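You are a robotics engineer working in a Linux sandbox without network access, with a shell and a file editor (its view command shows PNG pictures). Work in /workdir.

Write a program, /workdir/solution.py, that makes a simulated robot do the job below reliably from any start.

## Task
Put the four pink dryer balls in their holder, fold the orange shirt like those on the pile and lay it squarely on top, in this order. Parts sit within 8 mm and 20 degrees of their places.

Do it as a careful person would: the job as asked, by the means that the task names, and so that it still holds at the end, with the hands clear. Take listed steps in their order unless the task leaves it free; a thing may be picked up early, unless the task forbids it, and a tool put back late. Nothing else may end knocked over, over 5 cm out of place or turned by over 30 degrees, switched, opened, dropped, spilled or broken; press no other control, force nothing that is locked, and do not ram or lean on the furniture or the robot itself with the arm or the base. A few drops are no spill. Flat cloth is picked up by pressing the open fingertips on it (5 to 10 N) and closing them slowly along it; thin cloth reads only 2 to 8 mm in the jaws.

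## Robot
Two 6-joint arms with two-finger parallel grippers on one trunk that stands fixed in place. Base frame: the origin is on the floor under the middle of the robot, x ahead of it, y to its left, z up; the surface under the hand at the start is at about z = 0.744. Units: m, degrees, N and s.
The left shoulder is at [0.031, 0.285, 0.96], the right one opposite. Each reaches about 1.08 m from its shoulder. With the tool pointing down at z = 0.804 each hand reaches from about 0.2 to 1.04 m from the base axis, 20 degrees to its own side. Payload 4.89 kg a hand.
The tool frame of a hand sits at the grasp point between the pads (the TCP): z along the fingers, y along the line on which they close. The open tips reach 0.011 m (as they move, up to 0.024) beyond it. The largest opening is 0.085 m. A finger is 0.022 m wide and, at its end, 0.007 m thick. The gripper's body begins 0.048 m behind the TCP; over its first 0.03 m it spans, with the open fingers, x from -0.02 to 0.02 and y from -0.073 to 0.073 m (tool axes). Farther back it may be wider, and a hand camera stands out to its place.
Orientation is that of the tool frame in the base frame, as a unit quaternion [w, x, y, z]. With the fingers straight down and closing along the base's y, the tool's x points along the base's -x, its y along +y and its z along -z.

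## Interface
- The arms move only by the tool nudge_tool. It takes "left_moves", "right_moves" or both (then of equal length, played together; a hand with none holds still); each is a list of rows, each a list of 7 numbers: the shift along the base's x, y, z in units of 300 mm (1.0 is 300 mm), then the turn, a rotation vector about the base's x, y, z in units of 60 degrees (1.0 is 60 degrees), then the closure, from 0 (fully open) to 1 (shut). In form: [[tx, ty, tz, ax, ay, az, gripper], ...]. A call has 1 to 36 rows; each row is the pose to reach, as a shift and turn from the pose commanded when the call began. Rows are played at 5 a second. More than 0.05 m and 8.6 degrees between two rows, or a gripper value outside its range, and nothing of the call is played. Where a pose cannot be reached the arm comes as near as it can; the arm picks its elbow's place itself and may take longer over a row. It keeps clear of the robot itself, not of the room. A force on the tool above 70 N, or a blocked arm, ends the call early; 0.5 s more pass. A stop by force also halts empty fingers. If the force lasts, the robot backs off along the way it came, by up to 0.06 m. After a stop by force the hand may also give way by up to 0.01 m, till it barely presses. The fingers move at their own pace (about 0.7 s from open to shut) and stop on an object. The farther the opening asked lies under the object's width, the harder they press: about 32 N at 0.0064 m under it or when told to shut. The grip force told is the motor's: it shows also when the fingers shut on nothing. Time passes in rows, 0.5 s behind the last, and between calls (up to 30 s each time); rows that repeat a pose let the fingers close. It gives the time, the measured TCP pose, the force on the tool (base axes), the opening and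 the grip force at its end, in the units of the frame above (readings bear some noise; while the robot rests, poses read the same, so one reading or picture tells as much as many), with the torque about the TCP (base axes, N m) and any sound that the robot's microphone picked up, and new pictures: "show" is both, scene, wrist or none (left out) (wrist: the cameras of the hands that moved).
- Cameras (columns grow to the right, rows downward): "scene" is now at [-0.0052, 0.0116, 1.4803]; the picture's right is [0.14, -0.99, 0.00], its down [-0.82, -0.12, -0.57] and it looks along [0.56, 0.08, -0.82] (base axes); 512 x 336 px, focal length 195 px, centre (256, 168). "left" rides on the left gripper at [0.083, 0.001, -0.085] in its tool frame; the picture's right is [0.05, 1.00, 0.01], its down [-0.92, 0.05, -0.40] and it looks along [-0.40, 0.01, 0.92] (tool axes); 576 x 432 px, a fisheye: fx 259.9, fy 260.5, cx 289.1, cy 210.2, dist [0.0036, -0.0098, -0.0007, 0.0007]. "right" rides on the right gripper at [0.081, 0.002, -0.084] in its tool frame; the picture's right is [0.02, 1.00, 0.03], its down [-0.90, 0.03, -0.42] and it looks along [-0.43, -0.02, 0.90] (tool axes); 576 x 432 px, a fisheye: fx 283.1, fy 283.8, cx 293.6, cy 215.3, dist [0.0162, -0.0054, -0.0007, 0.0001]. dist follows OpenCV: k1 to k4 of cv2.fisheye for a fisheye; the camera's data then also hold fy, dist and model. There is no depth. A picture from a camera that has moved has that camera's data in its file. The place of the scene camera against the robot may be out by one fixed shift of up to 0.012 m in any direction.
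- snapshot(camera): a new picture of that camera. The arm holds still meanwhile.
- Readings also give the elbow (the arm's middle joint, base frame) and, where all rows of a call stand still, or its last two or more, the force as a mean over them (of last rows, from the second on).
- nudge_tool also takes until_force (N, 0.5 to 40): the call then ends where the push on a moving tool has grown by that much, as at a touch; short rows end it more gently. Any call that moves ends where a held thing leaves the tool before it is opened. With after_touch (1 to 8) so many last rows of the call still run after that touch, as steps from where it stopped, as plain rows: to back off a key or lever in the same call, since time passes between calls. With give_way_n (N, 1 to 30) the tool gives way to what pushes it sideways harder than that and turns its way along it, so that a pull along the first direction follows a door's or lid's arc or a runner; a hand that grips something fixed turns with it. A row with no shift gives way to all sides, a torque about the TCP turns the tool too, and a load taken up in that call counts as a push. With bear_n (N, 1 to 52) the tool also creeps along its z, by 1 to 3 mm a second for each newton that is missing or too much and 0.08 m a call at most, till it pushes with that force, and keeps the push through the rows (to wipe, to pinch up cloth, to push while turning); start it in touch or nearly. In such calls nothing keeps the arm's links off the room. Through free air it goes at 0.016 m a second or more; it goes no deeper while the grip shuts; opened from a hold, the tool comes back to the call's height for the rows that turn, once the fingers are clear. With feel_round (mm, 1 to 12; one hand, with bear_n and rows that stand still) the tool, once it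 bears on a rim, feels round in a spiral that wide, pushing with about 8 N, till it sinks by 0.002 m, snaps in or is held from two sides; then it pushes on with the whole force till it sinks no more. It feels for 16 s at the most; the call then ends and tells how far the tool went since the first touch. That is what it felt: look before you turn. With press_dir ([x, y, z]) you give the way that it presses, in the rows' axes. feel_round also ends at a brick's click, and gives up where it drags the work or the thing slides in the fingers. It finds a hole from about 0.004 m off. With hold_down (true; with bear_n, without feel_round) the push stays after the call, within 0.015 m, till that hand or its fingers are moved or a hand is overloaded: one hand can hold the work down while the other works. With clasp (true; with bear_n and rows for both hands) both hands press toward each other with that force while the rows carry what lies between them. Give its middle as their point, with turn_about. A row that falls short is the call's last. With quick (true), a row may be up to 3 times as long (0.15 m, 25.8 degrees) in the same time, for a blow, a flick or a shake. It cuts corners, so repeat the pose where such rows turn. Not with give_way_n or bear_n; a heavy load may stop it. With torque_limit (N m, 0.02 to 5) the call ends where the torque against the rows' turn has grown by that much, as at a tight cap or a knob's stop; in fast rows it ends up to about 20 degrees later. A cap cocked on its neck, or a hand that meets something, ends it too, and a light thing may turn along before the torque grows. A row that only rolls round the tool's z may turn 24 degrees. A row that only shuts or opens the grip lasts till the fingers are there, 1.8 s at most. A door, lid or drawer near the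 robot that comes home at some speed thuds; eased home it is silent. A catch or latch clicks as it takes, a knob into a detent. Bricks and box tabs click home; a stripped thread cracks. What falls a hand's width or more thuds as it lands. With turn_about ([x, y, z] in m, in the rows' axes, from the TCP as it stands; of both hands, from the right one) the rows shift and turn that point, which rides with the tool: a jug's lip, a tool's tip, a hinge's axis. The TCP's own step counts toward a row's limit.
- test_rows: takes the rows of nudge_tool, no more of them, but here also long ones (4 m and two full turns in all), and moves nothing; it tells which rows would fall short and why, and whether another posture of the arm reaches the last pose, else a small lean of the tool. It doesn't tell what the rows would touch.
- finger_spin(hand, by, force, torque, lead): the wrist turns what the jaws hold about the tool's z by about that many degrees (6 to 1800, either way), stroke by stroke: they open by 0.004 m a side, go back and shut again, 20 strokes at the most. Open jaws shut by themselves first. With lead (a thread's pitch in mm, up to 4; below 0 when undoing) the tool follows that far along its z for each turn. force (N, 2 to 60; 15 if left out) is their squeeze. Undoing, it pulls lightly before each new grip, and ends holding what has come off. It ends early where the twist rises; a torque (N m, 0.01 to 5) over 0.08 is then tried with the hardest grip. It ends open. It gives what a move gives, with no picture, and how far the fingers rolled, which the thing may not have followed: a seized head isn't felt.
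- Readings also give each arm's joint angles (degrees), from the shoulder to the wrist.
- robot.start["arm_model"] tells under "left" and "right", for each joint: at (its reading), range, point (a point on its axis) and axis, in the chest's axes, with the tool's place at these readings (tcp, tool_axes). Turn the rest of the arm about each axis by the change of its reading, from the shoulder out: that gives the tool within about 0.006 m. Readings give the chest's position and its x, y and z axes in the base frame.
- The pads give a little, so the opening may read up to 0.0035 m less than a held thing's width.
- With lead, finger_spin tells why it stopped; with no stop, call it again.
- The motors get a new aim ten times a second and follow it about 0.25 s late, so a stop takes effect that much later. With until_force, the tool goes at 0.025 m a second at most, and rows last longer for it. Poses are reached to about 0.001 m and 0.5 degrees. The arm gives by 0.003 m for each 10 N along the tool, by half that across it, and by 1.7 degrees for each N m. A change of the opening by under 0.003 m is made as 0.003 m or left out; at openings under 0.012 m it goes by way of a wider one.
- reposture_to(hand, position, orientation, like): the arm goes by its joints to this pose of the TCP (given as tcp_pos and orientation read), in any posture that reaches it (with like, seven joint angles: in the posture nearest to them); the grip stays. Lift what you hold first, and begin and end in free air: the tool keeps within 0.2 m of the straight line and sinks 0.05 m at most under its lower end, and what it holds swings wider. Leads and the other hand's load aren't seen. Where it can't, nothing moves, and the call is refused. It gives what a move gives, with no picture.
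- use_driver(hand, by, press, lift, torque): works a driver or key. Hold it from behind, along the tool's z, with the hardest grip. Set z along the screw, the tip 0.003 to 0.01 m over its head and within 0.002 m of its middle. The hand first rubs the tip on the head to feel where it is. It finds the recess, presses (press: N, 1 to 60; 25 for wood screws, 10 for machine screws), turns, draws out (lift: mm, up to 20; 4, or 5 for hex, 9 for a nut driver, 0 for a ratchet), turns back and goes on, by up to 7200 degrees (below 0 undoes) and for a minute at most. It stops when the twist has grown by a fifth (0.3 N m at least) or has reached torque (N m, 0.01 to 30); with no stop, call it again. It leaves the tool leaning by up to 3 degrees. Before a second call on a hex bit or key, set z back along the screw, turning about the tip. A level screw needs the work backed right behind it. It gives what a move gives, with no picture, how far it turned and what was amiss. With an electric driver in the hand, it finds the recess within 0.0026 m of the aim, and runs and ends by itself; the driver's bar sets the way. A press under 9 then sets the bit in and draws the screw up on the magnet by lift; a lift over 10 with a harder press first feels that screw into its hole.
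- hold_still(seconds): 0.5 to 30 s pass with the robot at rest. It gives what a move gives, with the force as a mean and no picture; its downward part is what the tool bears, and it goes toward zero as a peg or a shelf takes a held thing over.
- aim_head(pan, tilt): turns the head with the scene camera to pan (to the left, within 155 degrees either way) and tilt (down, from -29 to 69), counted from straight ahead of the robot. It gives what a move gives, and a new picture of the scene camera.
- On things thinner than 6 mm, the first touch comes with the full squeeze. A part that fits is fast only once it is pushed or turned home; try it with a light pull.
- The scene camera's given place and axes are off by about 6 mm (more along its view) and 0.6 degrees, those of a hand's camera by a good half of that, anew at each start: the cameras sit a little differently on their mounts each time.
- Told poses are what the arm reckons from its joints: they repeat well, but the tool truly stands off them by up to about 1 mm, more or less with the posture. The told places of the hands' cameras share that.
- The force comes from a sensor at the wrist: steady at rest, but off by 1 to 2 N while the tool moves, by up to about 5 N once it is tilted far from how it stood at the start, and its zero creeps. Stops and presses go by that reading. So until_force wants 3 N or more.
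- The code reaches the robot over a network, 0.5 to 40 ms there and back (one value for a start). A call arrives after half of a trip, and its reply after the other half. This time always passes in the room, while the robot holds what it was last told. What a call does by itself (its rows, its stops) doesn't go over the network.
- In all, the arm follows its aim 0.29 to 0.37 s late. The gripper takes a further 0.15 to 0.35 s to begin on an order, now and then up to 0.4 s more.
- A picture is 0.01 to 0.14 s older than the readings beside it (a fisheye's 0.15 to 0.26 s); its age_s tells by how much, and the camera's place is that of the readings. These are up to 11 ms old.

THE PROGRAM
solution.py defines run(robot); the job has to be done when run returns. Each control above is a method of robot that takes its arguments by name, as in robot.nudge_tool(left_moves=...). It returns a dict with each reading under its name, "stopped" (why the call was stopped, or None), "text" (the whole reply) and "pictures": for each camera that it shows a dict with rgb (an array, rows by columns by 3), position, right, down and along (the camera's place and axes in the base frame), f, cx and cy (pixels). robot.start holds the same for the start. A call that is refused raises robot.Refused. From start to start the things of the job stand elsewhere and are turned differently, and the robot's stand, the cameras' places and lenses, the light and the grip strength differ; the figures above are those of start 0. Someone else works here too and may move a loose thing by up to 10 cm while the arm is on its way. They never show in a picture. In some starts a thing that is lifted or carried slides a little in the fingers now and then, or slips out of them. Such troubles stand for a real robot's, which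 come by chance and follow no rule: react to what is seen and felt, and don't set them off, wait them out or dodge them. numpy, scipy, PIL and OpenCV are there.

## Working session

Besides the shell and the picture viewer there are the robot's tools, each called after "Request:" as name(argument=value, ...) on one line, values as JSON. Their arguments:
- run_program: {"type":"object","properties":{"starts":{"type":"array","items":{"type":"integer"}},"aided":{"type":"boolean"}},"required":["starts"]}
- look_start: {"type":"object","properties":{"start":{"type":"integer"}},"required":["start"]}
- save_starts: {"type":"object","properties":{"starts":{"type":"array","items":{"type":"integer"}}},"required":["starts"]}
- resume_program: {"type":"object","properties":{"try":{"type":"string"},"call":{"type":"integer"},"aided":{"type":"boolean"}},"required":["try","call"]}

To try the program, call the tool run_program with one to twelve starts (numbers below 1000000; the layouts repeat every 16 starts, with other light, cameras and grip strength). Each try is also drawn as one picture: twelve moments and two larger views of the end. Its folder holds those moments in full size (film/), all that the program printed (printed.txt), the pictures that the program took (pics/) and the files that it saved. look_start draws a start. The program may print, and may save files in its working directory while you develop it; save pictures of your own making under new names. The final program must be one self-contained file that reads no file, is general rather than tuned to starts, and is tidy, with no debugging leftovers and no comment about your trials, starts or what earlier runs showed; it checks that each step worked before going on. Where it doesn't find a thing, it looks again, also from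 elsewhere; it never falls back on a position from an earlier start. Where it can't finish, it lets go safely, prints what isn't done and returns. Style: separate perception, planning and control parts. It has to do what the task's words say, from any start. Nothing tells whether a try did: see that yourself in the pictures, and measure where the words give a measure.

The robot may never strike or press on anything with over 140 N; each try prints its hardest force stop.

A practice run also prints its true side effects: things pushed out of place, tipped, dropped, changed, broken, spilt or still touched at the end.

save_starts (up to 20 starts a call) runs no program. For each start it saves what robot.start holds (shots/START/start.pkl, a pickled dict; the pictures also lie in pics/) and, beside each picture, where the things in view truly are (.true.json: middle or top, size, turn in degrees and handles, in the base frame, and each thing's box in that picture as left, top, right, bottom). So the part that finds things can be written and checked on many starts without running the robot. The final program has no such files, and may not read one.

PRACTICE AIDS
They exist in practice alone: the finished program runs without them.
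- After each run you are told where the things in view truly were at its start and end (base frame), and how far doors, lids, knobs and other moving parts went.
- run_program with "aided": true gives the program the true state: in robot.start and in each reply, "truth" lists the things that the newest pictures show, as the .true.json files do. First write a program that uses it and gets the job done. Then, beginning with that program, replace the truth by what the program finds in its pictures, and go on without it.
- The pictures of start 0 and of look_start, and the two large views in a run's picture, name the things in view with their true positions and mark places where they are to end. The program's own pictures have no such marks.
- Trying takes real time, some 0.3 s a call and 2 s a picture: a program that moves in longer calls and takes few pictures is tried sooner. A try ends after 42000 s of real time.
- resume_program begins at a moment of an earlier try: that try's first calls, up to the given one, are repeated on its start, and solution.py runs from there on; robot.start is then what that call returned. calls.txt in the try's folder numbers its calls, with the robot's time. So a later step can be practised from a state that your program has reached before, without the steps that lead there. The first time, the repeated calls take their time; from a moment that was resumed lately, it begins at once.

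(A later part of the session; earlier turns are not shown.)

```bash
cd /workdir/dev; ls; wc -l src/*.py; cat ev.sh; cat exp/b14.py; cat build.py
```

```text
base0.py
build.py
c1.py
c2.pkl
c2.py
c3.py
c4.py
c5.py
c6.py
c7.py
c8.py
cam0.py
debug.py
ed.py
ends.py
ev.sh
exp
fin.py
lay.py
lib.py
mock.py
mont.py
necks.pkl
necks.py
sheet.py
sl.pkl
sl.py
sl2.py
sl3.py
src
src_011
src_012
src_014
stages.py
t1.py
t10.py
t11.py
t12.py
t13.py
t14.py
t15.py
t16.py
t17.py
t18.py
t2.py
t3.py
t4.py
t5.py
t6.py
t7.py
t8.py
t9.py
tops.py
util.py
zoom.py
   138 src/00_head.py
   240 src/10_percept.py
   253 src/12_percept_shirt.py
   179 src/20_plan.py
   386 src/22_plan_shirt.py
   157 src/30_control.py
   281 src/40_job.py
   421 src/45_shirt.py
    36 src/50_run.py
  2091 total
#!/bin/bash
# ev.sh batch : compact list of events
cd /workdir/runs; for d in $1_start*; do echo "== ${d#*start} $(grep -E '^\[' $d/log.txt | tail -1 | grep -oE ' t=[0-9]+|real=[0-9]+' | tr '\n' ' ')"; grep -E "Beginning|FLAW|Not done|Trace|Error|out of reach|STOP" $d/log.txt | grep -v "as much as was asked\|row 1 (row 1\|touch_down\|STOP force\|STOP until" | sed 's/ *TEXT//; s/, approached as far as the arm can//; s/Beginning again with the shirt/AGAIN/; s/ *FLAW / /' | awk '{k=$0; sub(/^ (fold|stack)_flaw/,"",k); if(k!=p) print; p=k}' | cut -c1-150; done
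_STRICT=False
if START in (35,38,44,47): FROM_OVER=Spreading(-10,10)
if START in (34,37,39,46):
    FROM_OVER=Spreading(-10,-90)
    def _swing_out(self, shape, frame, cuffs):
        ways = {hand: FROM_UNDER if sleeve_turned_under(shape, frame, SIDE[hand]) else FROM_OVER for hand in cuffs}
        self.pinch({hand: (*cuffs[hand], -SIDE[hand] * ways[hand].swing) for hand in cuffs})
        paths = {hand: [leaned(hand, at(p, self.scene.z + max(h,.008)), turn(at(frame.axes[1],0), -SIDE[hand]*l) @ tool_axes(self.yaws[hand] + s)) for (p,h,s),l in zip(spreading_path(
            hand, frame, cuffs[hand][0], self.yaws[hand], self.scene.table, ways[hand]),(0,10,30,35,35))] for hand in cuffs}
        self.move(*[Leg(poses, 0.18) for poses in in_step(paths)])
        self.release(cuffs, 0.02, 2)
    Unfolding._swing_out=_swing_out
if START in (36,39,41,47): ACROSS_V=-0.09
import glob,sys,os
os.chdir('/workdir/dev')
def lib(): return ''.join(open(f).read() for f in sorted(glob.glob('src/*.py')))
if __name__=='__main__':
    s=lib(); open('lib.py','w').write(s)
    if len(sys.argv)>1:
        if sys.argv[1]=='final': s=s.rstrip()+'\n'
        else:
            import time; s+=f'\n_DEADLINE={time.time()+60*float(os.environ.get("MIN",60))}\n'+open('debug.py').read()
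            for a in sys.argv[1:]:
                if a!='dbg': s+='\n'+open(f'exp/{a}.py').read()
        compile(s,'s','exec'); open('../solution.py','w').write(s)
```

```bash
cd /workdir/dev; cat src/45_shirt.py src/50_run.py
```

```text
class ClothHandling:
    """Pinching, carrying, releasing and looking at the shirt on the table."""

    def __init__(self, rig, scene):
        self.rig, self.scene = rig, scene
        self.yaws = {}

    def move(self, *legs):
        self._check_arrival(self.rig.move(*legs))

    def travel(self, poses, *then):
        """Take some hands to poses while an idle one waits on its own side."""
        idle = {hand: self.aside(hand) for hand in HANDS if not self.holds(hand)}
        self._check_arrival(self.rig.travel({**idle, **poses}, self.scene.clear_z, *then))

    def _check_arrival(self, arrived):
        if not arrived:
            self.rig.back_off()
            raise Setback("an arm was held up")

    def aside(self, hand):
        return Pose(np.array([0.42, 0.58 * SIDE[hand], self.scene.z + 0.3]), tool_axes(0), FULL_GAP)

    def holds(self, hand):
        return self.rig.aim[hand].gap == 0 and self.rig.gap(hand) > 0.0012

    def check_hold(self, *hands):
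        if not all(self.holds(hand) for hand in hands):
            raise Setback("the shirt is not in the fingers")

    def view(self, centre, height, slant=0.22):
        """Look down on a place with the nearer hand."""
        hand = nearer_hand(centre)
        yaw = self.scene.table.yaw / 2 if height > 0.38 else None
        self.travel({hand: viewpoint(hand, at(centre, self.scene.z), height, yaw, slant, 9)._replace(gap=FULL_GAP)},
                    pause(2))
        return self.rig.look(hand)

    def outline(self, view, centre, level):
        shape = Silhouette(view, self.scene.table, centre, self.scene.z + level)
        if shape.area < 0.002:
            raise Setback("the shirt is not where it was expected")
        self.scene.heap = shape.places.mean(0)
        return shape

    def silhouette(self, centre, height=0.46, level=0.004):
        return self.outline(self.view(centre, height), centre, level)

    def packet(self, near, level=0.0):
        """The folded shirt's silhouette and rectangle, where it lies about as the box `near`."""
        shape = self.outline(self.view(near.centre, level + 0.29, 0.05), near.centre, level + 0.014)
        return shape, shape.rectangle(near.yaw)

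    def look_at_pile(self):
        scene = self.scene
        for height in (0.33, 0.45, 0.3, 0.36, 0.27):
            pile = find_top_shirt(self.view(scene.pile.centre, height, 0.05), scene.table, scene.pile.centre)
            if pile is not None:
                shift, scene.pile = distance(pile.centre, scene.pile.centre), pile
                if shift < 0.03:
                    return pile
        raise Stuck("the top shirt of the pile is not to be seen")

    def pinch(self, spots, gap=0.04):
        """Press the open fingertips on the cloth and shut them along it.

        A spot is a place, a yaw and, if the hand is to turn far afterwards, that swing.
        """
        z = self.scene.z
        rots = {hand: level_jaws(hand, at(spot[0], z), nearest_yaw(hand, *spot), gap).rot
                for hand, spot in spots.items()}

        def poses(hands, height, opening):
            return {hand: tips_pose(at(spots[hand][0], z + height), rots[hand], opening) for hand in hands}

        self.yaws.update({hand: yaw_of(rot[:, 1]) - 90 for hand, rot in rots.items()})
        self.travel(poses(spots, 0.04, gap), Leg(poses(spots, 0.0005, gap), 0.07), pause(1),
                    Leg(poses(spots, 0.001, 0.0), rows=3))
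        empty = [hand for hand in spots if not self.holds(hand)]
        if empty:
            self.move(Leg(poses(empty, 0.025, 0.0), SLOW), Leg({hand: Pose(gap=gap + 0.02) for hand in empty}),
                      Leg(poses(empty, -0.0005, gap + 0.02), 0.05), pause(1), Leg(poses(empty, 0.0, 0.0), rows=6))
        self.check_hold(*spots)

    def scoop(self, grips, frame, rots, gaps):
        """Work one fingertip of each hand under an edge, up to its grip, while the jaws close in steps."""
        def poses(share, height, gap):
            return {hand: lower_tip_pose(grip.tip(frame, self.scene.z + height, share * (grip.depth + 0.008)),
                                         rots[hand], gap) for hand, grip in grips.items()}

        self.travel(poses(1, 0.04, gaps[0]), Leg(poses(1, 0.0, gaps[0]), 0.07))
        for share, gap in zip(np.linspace(1, 0, len(gaps))[1:], gaps[1:]):
            self.move(Leg({hand: Pose(gap=gap) for hand in grips}), Leg(poses(share, 0.0, gap), 0.05))
        self.move(Leg({hand: Pose(gap=0.0) for hand in grips}))
        self.check_hold(*grips)

    def stroke(self, start, end, gap=0.07):
        """Press the open fingertips on the cloth and slide it over the table."""
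        hand, z = nearer_hand(start, end), self.scene.z
        rot = level_jaws(hand, at(start, z), nearest_yaw(hand, start, yaw_of(end - start)), gap).rot
        above, down, across, away = ({hand: tips_pose(at(place, z + height), rot, gap)} for place, height
                                     in ((start, 0.04), (start, 0.0005), (end, 0.0005), (end, 0.04)))
        self.travel(above, Leg(down, 0.07), pause(1), Leg(across, 0.04), pause(1), Leg(away, SLOW))

    def held(self, hand, place, height, swing=0.0):
        """The pose that brings what a hand pinches over a place, turned by `swing`."""
        return leaned(hand, at(place, self.scene.z + height), tool_axes(self.yaws[hand] + swing))

    def release(self, hands, gap=0.04, rows=1):
        aim = self.rig.aim
        opened = {hand: Pose(aim[hand].pos + (tip_reach(0) - tip_reach(gap)) * aim[hand].rot[:, 2], gap=gap)
                  for hand in hands}
        self.move(Leg(opened, rows=rows), pause(1),
                  Leg({hand: Pose(aim[hand].pos - 0.04 * aim[hand].rot[:, 2] + 0.02 * UP) for hand in hands}))

    def put_down(self):
        """Let go of the shirt, low over the open part of the table, and draw the hands back."""
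        rig, scene = self.rig, self.scene
        for hand in sorted(HANDS, key=self.holds):
            if self.holds(hand) and not self.holds(OTHER[hand]) and rig.tips(hand)[2] > scene.z + 0.05:
                spot = plan_fold_frame(scene.table, scene.room).origin
                low = level_jaws(hand, at(spot, scene.z + 0.06), outward_yaw(hand, spot), 0.0)
                rig.travel({OTHER[hand]: self.aside(OTHER[hand])}, scene.clear_z)
                rig.travel({hand: low}, np.clip(rig.aim[hand].pos[2], scene.z + 0.35, scene.z + 0.55))
            here = rig.aim[hand]
            rig.move(Leg({hand: Pose(gap=max(here.gap, 0.04))}), pause(1),
                     Leg({hand: Pose(here.pos + 0.04 * UP - 0.06 * here.rot[:, 2])}, SLOW))


class Unfolding(ClothHandling):
    """Turns the shirt, however it lies, into one that lies flat on its front with its sleeves spread."""

    CUFF_TO_CUFF = 0.76
    hold_bearing, began_at_hem = 0.0, False

    def run(self):
        """Returns the silhouette and the axes of the flat shirt."""
        goal = plan_fold_frame(self.scene.table, self.scene.room)
        shape = self._find_shirt()
        hem = find_hem(shape, goal.yaw)
        self.began_at_hem = not self.began_at_hem and hem is not None and hem_lies_free(shape, hem)
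        if not self.began_at_hem:
            self._take_body(shape)
            shape, hem = self._lay_by_cuffs("left", 0.6)
        for _ in range(3):
            shape, frame = self._spread_sleeves(*self._lay_by_hem(shape, hem, goal))
            if not shows_front(self.view(frame.to_base([0, -0.14]), 0.19, 0.05), self.scene.table, frame):
                return shape, frame
            cuffs = {hand: find_cuff(shape, frame, -SIDE[hand]) for hand in HANDS}
            hand = "left" if reach_cost("left", cuffs["left"][0]) < 0.17 else "right"
            self.pinch({hand: cuffs[hand]}, 0.06)
            shape, hem = self._lay_by_cuffs(hand, 0.8)
        raise Setback("the shirt does not come to lie on its front")

    def _find_shirt(self):
        scene = self.scene
        for lookout in range(len(scene.LOOKOUTS) + 2):
            shape = Silhouette(self.view(scene.heap, 0.42), scene.table, scene.heap, scene.z + 0.004)
            if shape.area > 0.012:
                shift, scene.heap = distance(scene.heap, shape.places.mean(0)), shape.places.mean(0)
                if shift < 0.08:
                    return shape
            else:
                sightings = (find_heap(view, Grid((0.65, 0.0), 1.0, 0.004), scene.z) for view in scene.overview(lookout))
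                scene.heap = next((place for place in sightings if place is not None), scene.heap)
        raise Stuck("the orange shirt is not to be seen on the table")

    def _take_body(self, shape):
        """Get the shirt's body into the left hand, by another part of it each time."""
        scene = self.scene
        if reach_cost("left", scene.heap) > 0.1:
            self._take_body_with("right", shape)
            self._hang(Trail(0.0, "right", plan_fold_frame(scene.table, scene.room).origin, None), 0.6)
            self.put_down()
            shape = self._find_shirt()
        self._take_body_with("left", shape)

    def _take_body_with(self, hand, shape):
        self.hold_bearing += 137.5
        spot = find_body_hold(shape, self.scene.room, self.hold_bearing)
        heights = (0.028, 0.018, 0.009) if spot is None else (0.028,) if shape.area < 0.06 else ()
        if any(self._grab_heap(hand, height) for height in heights):
            return
        if spot is None:
            raise Setback("the shirt was not caught")
        self.pinch({hand: (spot, outward_yaw(hand, spot))})

    def _grab_heap(self, hand, height):
        """Take hold of the top of the crumpled shirt, after a last look from close by."""
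        scene = self.scene
        for _ in range(4):
            spot, ground = scene.heap, scene.ground(scene.heap, 0.04)
            low = level_jaws(hand, at(spot, ground + height), outward_yaw(hand, spot), 0.05)
            self.travel({hand: Pose(low.pos - 0.13 * low.rot[:, 2], low.rot, FULL_GAP)}, pause(2))
            self.outline(self.rig.look(hand), spot, ground - scene.z + 0.03)
            if distance(spot, scene.heap) < 0.035:
                break
        self.move(Leg({hand: low._replace(pos=low.pos + 0.06 * UP)}), Leg({hand: low}, SLOW),
                  Leg({hand: Pose(gap=0.0)}))
        return self.holds(hand)

    def _take_cuffs(self, holder, first_height):
        """Get one cuff into each hand: the lowest point of a hanging shirt is a cuff."""
        scene = self.scene
        trail = plan_trail(scene.table, scene.room, holder)
        self.rig.face(at(trail.start, scene.z + 0.2))
        for height in (first_height, 0.8, 0.8):
            self._hang(trail, height)
            length = hanging_length(self.rig.look("scene"), at(trail.start, scene.z + height))
            if length > 0.62:
                return self._take_lowest_point(trail, self.CUFF_TO_CUFF, OTHER[holder])
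            self._take_lowest_point(trail, length, holder)
        raise Setback("no cuff came to hang lowest")

    def _hang(self, trail, height):
        """Lift the shirt over the start of the trail, straight up at first where other things are near."""
        holder, here = trail.holder, self.rig.aim[trail.holder].pos[:2]
        self.yaws[holder] = outward_yaw(holder, trail.start)
        first = here if self.scene.room(here) < 0.06 else (here + trail.start) / 2
        self.move(Leg({holder: self.held(holder, first, 0.38), OTHER[holder]: self.aside(OTHER[holder])}, BRISK),
                  Leg({holder: self.held(holder, trail.start, height - 0.08)}, BRISK),
                  Leg({holder: self.held(holder, trail.start, height)}), pause(2))
        self.scene.heap = trail.start
        self.check_hold(holder)

    def _take_lowest_point(self, trail, length, taker):
        """Trail the hanging shirt's tip out on the table and pinch it with `taker`."""
        scene, holder = self.scene, trail.holder
        if taker == holder:
            low = self.held(holder, trail.end, 0.07)
        else:
            low = self.held(holder, 0.85 * trail.end + 0.15 * trail.start, length - 0.24)
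        self.move(Leg({holder: self.held(holder, trail.start, max(length, 0.2) + 0.02)}, BRISK),
                  Leg({holder: low}, 0.35, eased=True))
        self.check_hold(holder)
        if taker == holder:
            self.release([holder], 0.07)
        spot = 0.8 * trail.start + 0.2 * trail.end
        watch = viewpoint(taker, at(spot if taker == holder else trail.start, scene.z), 0.27, scene.table.yaw)
        self.move(Leg({taker: watch._replace(gap=FULL_GAP)}, BRISK), pause(1))
        shape = self.outline(self.rig.look(taker), spot, 0.006)
        self.pinch({taker: shape.far_end(trail.end + 0.6 * unit(trail.end - trail.start))}, 0.06)

    def _pair(self, frame):
        """A function that gives both hands' poses for what they hold, at (u, v) and its mirror."""
        swing = wrap(frame.yaw + 90 - yaw_of(self.rig.tips("left") - self.rig.tips("right")))
        return lambda u, v, height: {hand: self.held(hand, frame.to_base([SIDE[hand] * u, v]), height, swing)
                                     for hand in HANDS}

    def _lay_by_cuffs(self, holder, first_height):
        """Stretch the shirt between its cuffs and draw it onto the table, so that its hem lies free."""
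        rig, scene = self.rig, self.scene
        self._take_cuffs(holder, first_height)
        frame = plan_cuff_frame(scene.table, scene.room)
        both = self._pair(frame)
        raised = {hand: Pose(at(pose.pos, max(pose.pos[2], scene.z + 0.2))) for hand, pose in rig.aim.items()}
        self.move(Leg(raised, 0.3), Leg(both(0.31, 0.2, 0.31), 0.3))
        rig.move(Leg(both(0.39, 0.2, 0.31), 0.025), until_force=3)
        self.check_hold(*HANDS)
        half = distance(rig.tips("left"), rig.tips("right")) / 2 - 0.008
        self.move(Leg(both(half, 0.3, 0.26)), pause(2), Leg(both(half, 0.07, 0.04)), Leg(both(half, 0, 0.012), 0.15))
        self.release(HANDS)
        shape = self.silhouette(frame.to_base([0, 0.1]), 0.4)
        hem = find_hem(shape, frame.yaw)
        if hem is None or not hem_lies_free(shape, hem):
            raise Setback("the hem does not lie free")
        return shape, hem

    def _lay_by_hem(self, shape, hem, goal):
        """Hang the shirt from the corners of its hem and draw it out on the table, collar first."""
        corners = {hand: find_hem_corner(shape, hem, SIDE[hand], 0.012) for hand in HANDS}
        self.pinch({hand: (corners[hand], hem.yaw) for hand in HANDS}, 0.03)
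        half = distance(*corners.values()) / 2 - 0.005
        here, there = self._pair(Frame(hem.origin, hem.yaw)), self._pair(goal)
        self.move(Leg(here(half, 0.17, 0.1)), Leg(here(half, 0.14, 0.42), 0.3), Leg(there(half, -0.1, 0.52)),
                  Leg(there(half, -0.33, 0.49)), pause(2))
        self.check_hold(*HANDS)
        self.move(*[Leg(there(half, v, height)) for v, height in ((-0.33, 0.44), (-0.28, 0.375), (-0.14, 0.32), (0.12, 0.045))],
                  Leg(there(half, 0.175, 0.012), 0.15), Leg(there(half, 0.185, 0.002), SLOW))
        self.release(HANDS, 0.03, 3)
        return self._flat_shirt(goal.to_base([0, -0.04]), goal.yaw)

    def _flat_shirt(self, centre, yaw, least_scale=0.93):
        shape = self.silhouette(centre)
        frame = find_body(shape, yaw)
        if frame is None or frame.scale < least_scale:
            raise Setback("the shirt does not lie flat")
        return shape, frame

    def _spread_sleeves(self, shape, frame):
        """Lay both sleeves out to the sides, and stroke out a pleat that this leaves across the back."""
        full_scale = frame.scale
        for _ in range(3):
            cuffs = {hand: find_cuff(shape, frame, SIDE[hand])
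                     for hand in HANDS if not sleeve_spread(shape, frame, SIDE[hand])}
            if not cuffs or any(distance(frame.to_local(place), (0, 0.1)) < 0.285 for place, _ in cuffs.values()):
                break
            self._swing_out(shape, frame, cuffs)
            shape, frame = self._flat_shirt(frame.to_base([0, -0.02]), frame.yaw, 0.78)
        pleat = (full_scale - frame.scale) * (HEM_CORNER[1] - NECK_POINT[1])
        if pleat > 0.01:
            yoke = frame.to_base([0, NECK_POINT[1] + 0.04])
            self.stroke(yoke, yoke - pleat * heading(frame.yaw))
            shape, frame = self._flat_shirt(frame.to_base([0, -0.02]), frame.yaw)
        if min(np.abs(list(shape.span(frame, -0.12, 0.04).values()))) < 0.28:
            raise Setback("the sleeves do not lie spread")
        return shape, frame

    def _swing_out(self, shape, frame, cuffs):
        ways = {hand: FROM_UNDER if sleeve_turned_under(shape, frame, SIDE[hand]) else FROM_OVER for hand in cuffs}
        self.pinch({hand: (*cuffs[hand], -SIDE[hand] * ways[hand].swing) for hand in cuffs})
        paths = {hand: [self.held(hand, *step) for step in spreading_path(
            hand, frame, cuffs[hand][0], self.yaws[hand], self.scene.table, ways[hand])] for hand in cuffs}
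        self.move(*[Leg(poses, 0.18) for poses in in_step(paths)])
        self.release(cuffs, 0.04, 3)


class Folding(ClothHandling):
    """Folds the flat shirt: both sides with their sleeves onto its back, then the collar to the hem."""

    SLEEVE_PINCH = 0.04
    BULGE = 0.008
    HEM_TUCK = 0.052

    def run(self, shape, frame):
        """Returns the rectangle of the folded shirt, its yaw toward its collar."""
        half = self.scene.pile.size.mean() / 2 - self.BULGE
        ends = [find_sleeve_end(shape, frame, SIDE[hand]) for hand in HANDS]
        top, bottom = frame.scale * NECK_POINT[1], frame.scale * HEM_CORNER[1]
        frame = Frame(frame.origin, frame.yaw)
        for end in ends:
            self._fold_side(frame, end, half)
        shape = self.silhouette(frame.origin, 0.36, 0.01)
        for _ in range(2):
            wide = [hand for hand, u in shape.span(frame, 0.15, 0.25).items() if abs(u) > half + 0.014]
            if not wide:
                break
            for hand in wide:
                self._fold_hem_corner(frame, shape.span(frame, bottom - 0.045, bottom - 0.025)[hand], bottom - 0.035)
            shape = self.silhouette(frame.origin, 0.36, 0.01)
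        self._fold_in_half(shape, frame, top, bottom)
        return self.packet(Box(frame.to_base([0, bottom - half]), None, frame.yaw))

    def _fold_side(self, frame, sleeve_end, half):
        """Take the end of a sleeve to its mirror image, so that the side follows, and then toward the hem."""
        path = side_fold_path(frame, sleeve_end, half, self.SLEEVE_PINCH)
        hand = nearer_hand(sleeve_end, *(step[0] for step in path))
        self.pinch({hand: (sleeve_end, frame.yaw)}, self.SLEEVE_PINCH)
        self.move(*[Leg({hand: self.held(hand, *step)}, 0.2) for step in path[:5]], pause(1),
                  *[Leg({hand: self.held(hand, *step)}, 0.2) for step in path[5:]])
        self.check_hold(hand)
        self.release([hand], 0.035)

    def _fold_hem_corner(self, frame, edge, v):
        """Turn in a corner of the hem that has not followed its side."""
        side = np.sign(edge)
        corner = frame.to_base([edge - side * 0.01, v])
        hand = nearer_hand(corner)
        self.pinch({hand: (corner, frame.yaw)}, 0.03)
        self.move(*[Leg({hand: self.held(hand, frame.to_base([side * u, v]), height)}, SLOW)
                    for u, height in ((0.09, 0.02), (self.HEM_TUCK + 0.015, 0.024), (self.HEM_TUCK, 0.01))])
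        self.release([hand], 0.02)

    def _fold_in_half(self, shape, frame, top, bottom):
        """Take both shoulders from the sides and turn them over onto the hem."""
        scene, aim = self.scene, self.rig.aim
        start, end = top + 0.04, bottom - 0.025
        edges = shape.span(frame, start - 0.01, start + 0.01)
        plans = {hand: plan_half_fold(hand, frame, edges[hand] - SIDE[hand] * SHOULDER_DEPTH, start, end,
                                      scene.z, scene.ground) for hand in HANDS}
        self.scoop({hand: plans[hand].grip for hand in HANDS}, frame, {hand: plans[hand].rot for hand in HANDS},
                   (0.045, 0.028, 0.014))
        self.move(*[Leg(poses, 0.2) for poses in in_step({hand: plans[hand].path for hand in HANDS})])
        self.move(Leg({hand: Pose(gap=0.025) for hand in HANDS}),
                  Leg({hand: Pose(aim[hand].pos - 0.05 * aim[hand].rot[:, 2]) for hand in HANDS}, SLOW))


class Stacking(ClothHandling):
    """Lays the folded shirt on the pile. It hangs from its open end on the way, which keeps it folded."""

    COLLAR_YIELD = 0.016

    def run(self, shape, packet):
        """Returns the silhouette and the rectangle of the shirt as it then lies on the pile."""
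        scene = self.scene
        pile, level = self.look_at_pile(), scene.z + PILE_HEIGHT
        v = packet.size[0] / 2 - 0.038
        edges = shape.span(Frame(packet.centre, packet.yaw), v - 0.01, v + 0.01)
        places = {hand: (edges[hand] - SIDE[hand] * SIDE_DEPTH, v) for hand in HANDS}
        carry = plan_side_carry(places, packet, scene.z, pile, level, scene.ground)
        if carry is None:
            hand = nearer_hand(pile.centre)
            packet = self._hand_over(places, packet, hand)
            target = pile._replace(centre=pile.centre + self.COLLAR_YIELD * heading(pile.yaw))
            carry = plan_carry({hand: collar_grip(hand, packet, pile)}, packet, scene.z, target, level, scene.ground)
        if carry is None:
            raise Setback("the arms find no way to the pile")
        self._carry(carry, packet)
        return self.packet(pile, PILE_HEIGHT)

    def _hand_over(self, places, packet, hand):
        """Lay the packet where the one hand that reaches the pile can take it."""
        scene = self.scene
        for box in islice(stopovers(scene.table, scene.room, scene.ground, packet, scene.pile, hand), 6):
            carry = plan_side_carry(places, packet, scene.z, box, scene.z, scene.ground)
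            if carry is not None:
                self._carry(carry, packet)
                return self.packet(box)[1]
        return packet

    def _carry(self, carry, packet):
        self.scoop(carry.grips, Frame(packet.centre, packet.yaw), carry.rots, (0.08, 0.06, 0.042, 0.024))
        self.move(*[Leg(poses, SLOW) for poses in carry.rising])
        self.check_hold(*carry.grips)
        self.move(*[Leg(poses) for poses in carry.crossing], pause(1))
        self.check_hold(*carry.grips)
        self.move(*[Leg(poses, 0.08) for poses in carry.laying])
        opened, withdrawn, raised = carry.leaving
        self.move(Leg(opened, 0.03), pause(1), Leg(withdrawn, 0.06), Leg(raised, 0.15))


def fold_and_stack(rig, scene):
    """Fold the shirt and lay it on the pile, beginning again till it lies there neatly."""
    unfolding, folding, stacking = (step(rig, scene) for step in (Unfolding, Folding, Stacking))
    stacking.look_at_pile()
    while True:
        try:
            shape, packet = folding.run(*unfolding.run())
            flaw = fold_flaw(shape, packet, scene.pile)
            if flaw is None or rig.time > PATIENCE:
                flaw = stack_flaw(*stacking.run(shape, packet), scene.pile)
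        except Setback as setback:
            flaw = str(setback)
        if flaw is None:
            return
        if rig.time > PATIENCE:
            raise Stuck(flaw)
        print(f"Beginning again with the shirt: {flaw}.")
        unfolding.put_down()


def run(robot):
    rig = Rig(robot)
    scene = Scene(rig)
    undone = ["the balls are not all in their holder", "the shirt is not folded on the pile"]
    try:
        scene.survey()
        BallStowing(rig, scene).run()
        del undone[0]
        fold_and_stack(rig, scene)
        undone = ["a ball has left the holder"]
        BallStowing(rig, scene).run()
        print("Done: the balls are in their holder and the folded shirt lies on the pile.")
    except (Stuck, robot.Refused) as reason:
        BallStowing(rig, scene).put_down()
        ClothHandling(rig, scene).put_down()
        print(f"Not done: {' and '.join(undone)} ({reason}).")
```

```bash
cd /workdir/dev; ./ev.sh 014; cat t9.py; cat t14.py; cat ends.py; cat fin.py; cat debug.py; cat exp/pre.py exp/full.py
```

```text
== 32  t=315 real=4912 
 fold_flaw None size (0.173,0.186) pile (0.169,0.166) out 0.005 off (0.588,-0.178) skew 7.127
== 33  t=326 real=4910 
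 fold_flaw None size (0.165,0.171) pile (0.170,0.167) out 0.010 off (0.787,-0.227) skew 56.949
== 34  t=304 real=4876 
 fold_flaw None size (0.170,0.180) pile (0.170,0.167) out 0.004 off (0.486,0.164) skew -25.434
== 35  t=302 real=4931 
 fold_flaw None size (0.179,0.169) pile (0.167,0.163) out 0.004 off (0.381,-0.276) skew 29.032
== 36  t=306 real=4794 
== 37  t=312 real=4967 
 fold_flaw None size (0.173,0.181) pile (0.173,0.169) out 0.007 off (0.482,0.121) skew -1.264
== 38  t=320 real=4919 
 fold_flaw None size (0.172,0.175) pile (0.172,0.167) out 0.005 off (0.309,0.517) skew -50.327
== 39  t=333 real=4877 
AGAIN: the shirt does not lie flat.
 fold_flaw None size (0.172,0.181) pile (0.175,0.171) out 0.006 off (0.481,-0.249) skew 16.177
== 41  t=328 real=4927 
 fold_flaw None size (0.166,0.187) pile (0.171,0.167) out 0.006 off (0.392,0.303) skew -40.736
== 44  t=329 real=4969 
 fold_flaw None size (0.172,0.176) pile (0.175,0.170) out 0.002 off (-0.002,0.469) skew -95.513
== 46  t=314 real=4854 
 fold_flaw None size (0.164,0.173) pile (0.170,0.166) out 0.007 off (0.377,-0.166) skew 23.063
== 47  t=355 real=4917 
 fold_flaw None size (0.168,0.192) pile (0.173,0.168) out 0.006 off (0.414,-0.128) skew 19.665
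import cv2,sys; from util import *; from lib import *
ims=[]
for s in sys.argv[2:]:
    r=f'{sys.argv[1]}_start{s}'; sc=scene(r); fs=[f for f in views(r) if 'silhouette' in pv(f)['who'] or 'packet' in pv(f)['who']]
    pi=[i for i,f in enumerate(fs) if 'packet' in pv(f)['who']][0]; sp=[i for i,f in enumerate(fs[:pi]) if '_flat' in pv(f)['who']][-1]
    v=View(pv(fs[sp])['pic']); G=find_body(Silhouette(v,sc.table,v.pos[:2],sc.z+.004),-15)
    for f,z in ((fs[sp+1],.012),(fs[pi-1],.012),(fs[pi],.022)):
        d=pv(f); im,px=inframe(View(d['pic']),G,sc.z+z,-.115,.115,-.2,.21,.00145,0.04); t=shirt(d)
        ims.append(label(im,s+(f" top {t['top_z']-sc.z:.3f}" if t else '')))
grid(ims,9)
"t14.py batch starts : last flat view before folding, upper half"
import cv2,sys; from util import *; from lib import *
ims=[]
for s in sys.argv[2:]:
    r=f'{sys.argv[1]}_start{s}'; sc=scene(r); fs=[f for f in views(r) if 'silhouette' in pv(f)['who']]
    sp=[i for i,f in enumerate(fs[:-1]) if '_flat' in pv(f)['who'] and 'run' in pv(fs[i+1])['who']]
    if not sp: continue
    v=View(pv(fs[sp[0]])['pic']); sh=Silhouette(v,sc.table,v.pos[:2],sc.z+.004); G=find_body(sh,-15)
    im,px=inframe(v,G,sc.z+.004,-.42,.42,-.19,.05,.0012,0.1)
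    for sd in(1,-1): cv2.circle(im,tuple(px(G._replace(scale=1).to_local(find_sleeve_end(sh,G,sd))).tolist()),4,(0,255,0),1)
    ims.append(label(im,s+f' {G.scale:.3f}'))
grid(ims,2)
"ends.py batch starts... : the last view over the pile, in the pile's axes, with the true pile drawn in"
import cv2,sys; from util import *; from lib import *
ims=[]
for s in sys.argv[2:]:
    r=f'{sys.argv[1]}_start{s}'; sc=scene(r); fs=[f for f in views(r) if 'packet' in pv(f)['who'] or 'pile' in pv(f)['who']]
    d=pv(fs[-1]); F=Frame(sc.pile.centre,sc.pile.yaw); t=shirt(d)
    im,px=inframe(View(d['pic']),F,sc.z+.088,-.135,.135,-.135,.135,.001,0)
    cv2.polylines(im,[px(mirrored([(.5,-.5),(.5,.5)])*sc.pile.size[::-1])],True,(0,0,255),1)
    ims.append(label(im,s+(f" top {t['top_z']-sc.z-.071:.3f}" if t else '')))
grid(ims,4 if len(ims)<9 else 5 if len(ims)<11 else 6)
"fin.py batch : true corners of the shirt and of the pile's top shirt in the pile's axes, mm"
import sys,os,glob; from util import *; from lib import *
for r in sorted(glob.glob(f'/workdir/runs/{sys.argv[1]}_*')):
    r=os.path.basename(r); sc=scene(r); fs=[f for f in views(r) if 'packet' in pv(f)['who']]
    if not fs: continue
    d=pv(fs[-1]); t=shirt(d); F=Frame(sc.pile.centre,sc.pile.yaw)
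    if distance(t['centre'][:2],F.origin)>.1: continue
    p=max([t for t in truth(int(r.split('start')[1])%16) if 'folded' in t['name']],key=lambda t:t['centre'][2])
    o=lambda C:sorted((F.to_local(np.array(C))*1000).round().astype(int).tolist(),key=yaw_of)
    print(r[9:],o(t['corners']),'neck',o([t['neck']])[0],'pile',o(p['corners']))
# ---- development logging (not part of the final program)
import time as _time, pickle as _pickle, sys as _sys
_T0=_time.time()
class _Spy:
    def __init__(s,r):
        s._r=r; s.n=0; s.start=r.start; s.Refused=r.Refused; s.truth=r.start.get('truth'); s.t=r.start.get('t',0); s.log=[]; s.shirt=None; s.cpu=_time.process_time()
    def __getattr__(s,name):
        f=getattr(s._r,name)
        def g(**kw):
            cpu=_time.process_time()-s.cpu
            if _time.time()>_DEADLINE: raise SystemExit('development deadline')
            r=f(**kw); s.n+=1
            fr=_sys._getframe(1); who=[]
            while fr and len(who)<3:
                if fr.f_code.co_name not in('_play','move','<genexpr>','<listcomp>','look','travel','_go','g'): who.append(fr.f_code.co_name)
                fr=fr.f_back
            who='<'.join(who)
            if 't' in r:
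                hs=[h for h in HANDS if h+'_moves' in kw]
                print(f"[{s.n}] {who} rows={len(kw[hs[0]+'_moves']) if hs else name}{'q' if kw.get('quick') else ''} dt={r['t']-s.t:.1f} t={r['t']:.1f} real={_time.time()-_T0:.0f}"+(f" cpu={cpu:.1f}" if cpu>.15 else ''),
                      *[f"{h[0]}:{np.round(r[h+'_tcp_pos'],3).tolist()} F{r[h+'_wrist_force']} g{r[h+'_finger_gap']*1000:.1f}".replace(', ',',') for h in hs], 'STOP '+str(r['stopped']) if r['stopped'] else '',flush=True)
                extra=[l for l in r['text'].split('\n') if not l.startswith(('t:','left_','right_','chest','head pan','left joints','right joints'))]
                if extra: print('     TEXT',' | '.join(extra)[:400])
                s.t=r['t']
            if r.get('truth'):
                s.truth=r['truth']
                for t in s.truth:
                    if 'orange' in t['name']: s.shirt=t
            for c,p in (r.get('pictures') or {}).items():
                _pickle.dump({'pic':p,'truth':r.get('truth'),'who':who},open(f'v{s.n:03d}_{c}.pkl','wb'))
            s.cpu=_time.process_time()
            return r
        return g
def _shirt(robot,tag=''):
    robot.snapshot(camera='scene'); t=robot.shirt
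    if t: print('   SHIRT',tag,robot.n,{k:t.get(k) for k in('centre','top_z','own_corners','neck','lies_open')},flush=True)
    return t
import builtins as _b
_LOG=open('log.txt','w')
def print(*a,**k):
    _b.print(*a,file=_LOG,flush=True)
import os
START=int(os.getcwd().split('start')[-1].split('_')[0]) if 'start' in os.getcwd() else -1
def _save(sc): _pickle.dump({k:(v.__dict__ if k=='table' else tuple(v) if isinstance(v,Box) else v) for k,v in sc.__dict__.items() if k!='rig'},open('scene.pkl','wb'))
def _restore(rig,run):
    sc=Scene(rig); d=_pickle.load(open(f'/workdir/runs/{run}/scene.pkl','rb')); sc.__dict__.update(d)
    sc.table=Table(d['table']['corner'],d['table']['yaw'],d['table']['z']); sc.holder=Box(*d['holder']); sc.pile=Box(*d['pile']); return sc
def _begin(robot):
    robot=_Spy(robot); rig=Rig(robot); sc=Scene(rig)
    sc.survey(); BallStowing(rig,sc).run(); _save(sc); print('BALLS DONE',robot.n); return robot,rig,sc
def _mirror(P):
    P=np.array(P,float); return np.vstack([P,P[::-1]*[-1,1]])
def _fmt(x):
    if isinstance(x,Silhouette): return f'<area {x.area:.3f}>'
    if isinstance(x,dict): return '{'+' '.join(f'{k}:{_fmt(v)}' for k,v in x.items())+'}'
    if isinstance(x,(tuple,list,np.ndarray)): return '('+','.join(_fmt(v) for v in x)+')'
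    return f'{x:.3f}' if isinstance(x,float) else str(x)
def _trace(owner,name):
    f=owner[name] if isinstance(owner,dict) else getattr(owner,name)
    def g(*a,**k):
        r=f(*a,**k); print('   >',name,_fmt(r)); return r
    if isinstance(owner,dict): owner[name]=g
    else: setattr(owner,name,g)
for _n in ('find_body','find_sleeve_end','sleeve_turned_under','shows_front','find_neckline','hanging_length','plan_fold_frame','plan_cuff_frame','find_top_shirt','collar_grip'): _trace(globals(),_n)
for _n in ('span','rectangle'): _trace(Silhouette,_n)
_pc=plan_carry
def plan_carry(*a):
    c=_pc(*a)
    if c: print('   > carry',_fmt(c.grips),[[np.degrees(np.arcsin(np.abs(p.rot[2,1::-1]))).round().tolist() for p in st.values()] for st in c.laying])
    return c
def _logged(name):
    f=globals()[name]
    def g(shape,packet,pile):
        print('   FLAW',name,f(shape,packet,pile),'size',_fmt(packet.size),'pile',_fmt(pile.size),'out',_fmt(float(np.percentile(box_distance(packet,shape.outline),99))),'off',_fmt(Frame(pile.centre,pile.yaw).to_local(packet.centre)),'skew',_fmt(float(wrap(packet.yaw-pile.yaw))))
        return f(shape,packet,pile) if _STRICT else None
    globals()[name]=g
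_STRICT=True
_logged('fold_flaw'); _logged('stack_flaw')
_plain_run,_plain_fold=run,fold_and_stack
def fold_and_stack(rig,scene):
    _save(scene); print('BALLS DONE',rig.robot.n)
    try: return _plain_fold(rig,scene)
    finally: _save(scene)
def run(robot):
    import traceback
    try: _plain_run(_Spy(robot))
    except Exception: print(traceback.format_exc())
```

```bash
cd /workdir/dev; python3 t14.py 014 32 33 36 41 34 37 39 46 35 38 44 47
```

```text
(no output)
```

View /workdir/pics/m.png

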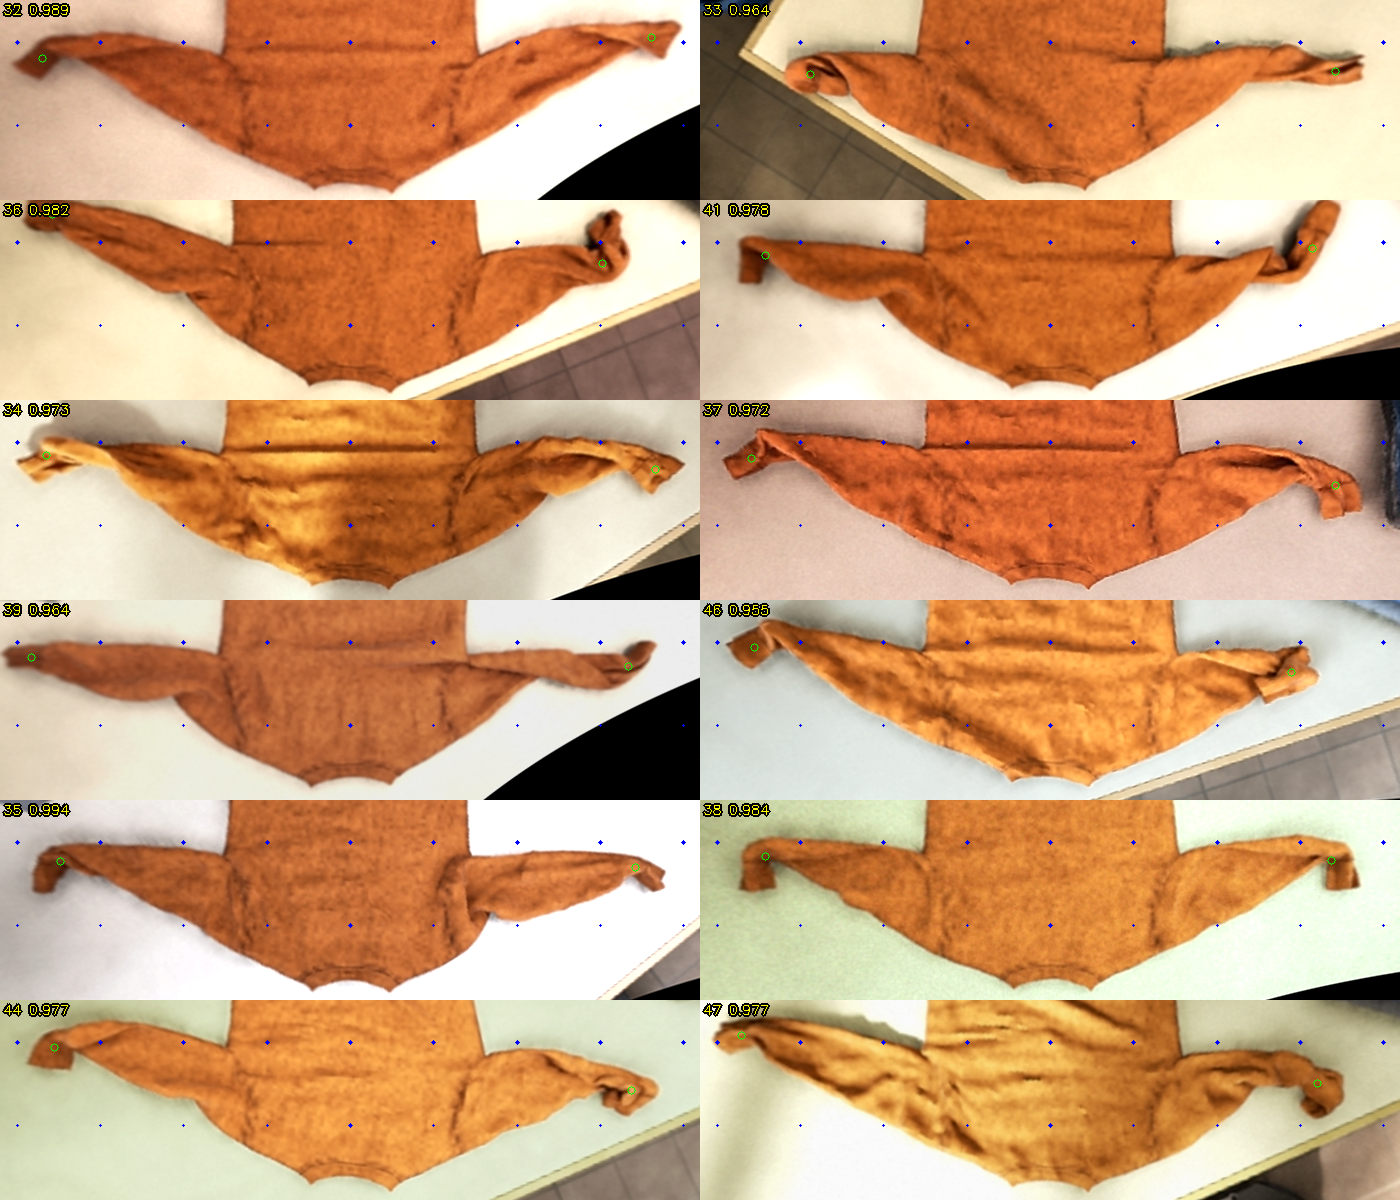

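```bash
cd /workdir/dev; python3 t9.py 014 32 33 41 34 37 39 46 35 38 44 47
```

```text
(no output)
```

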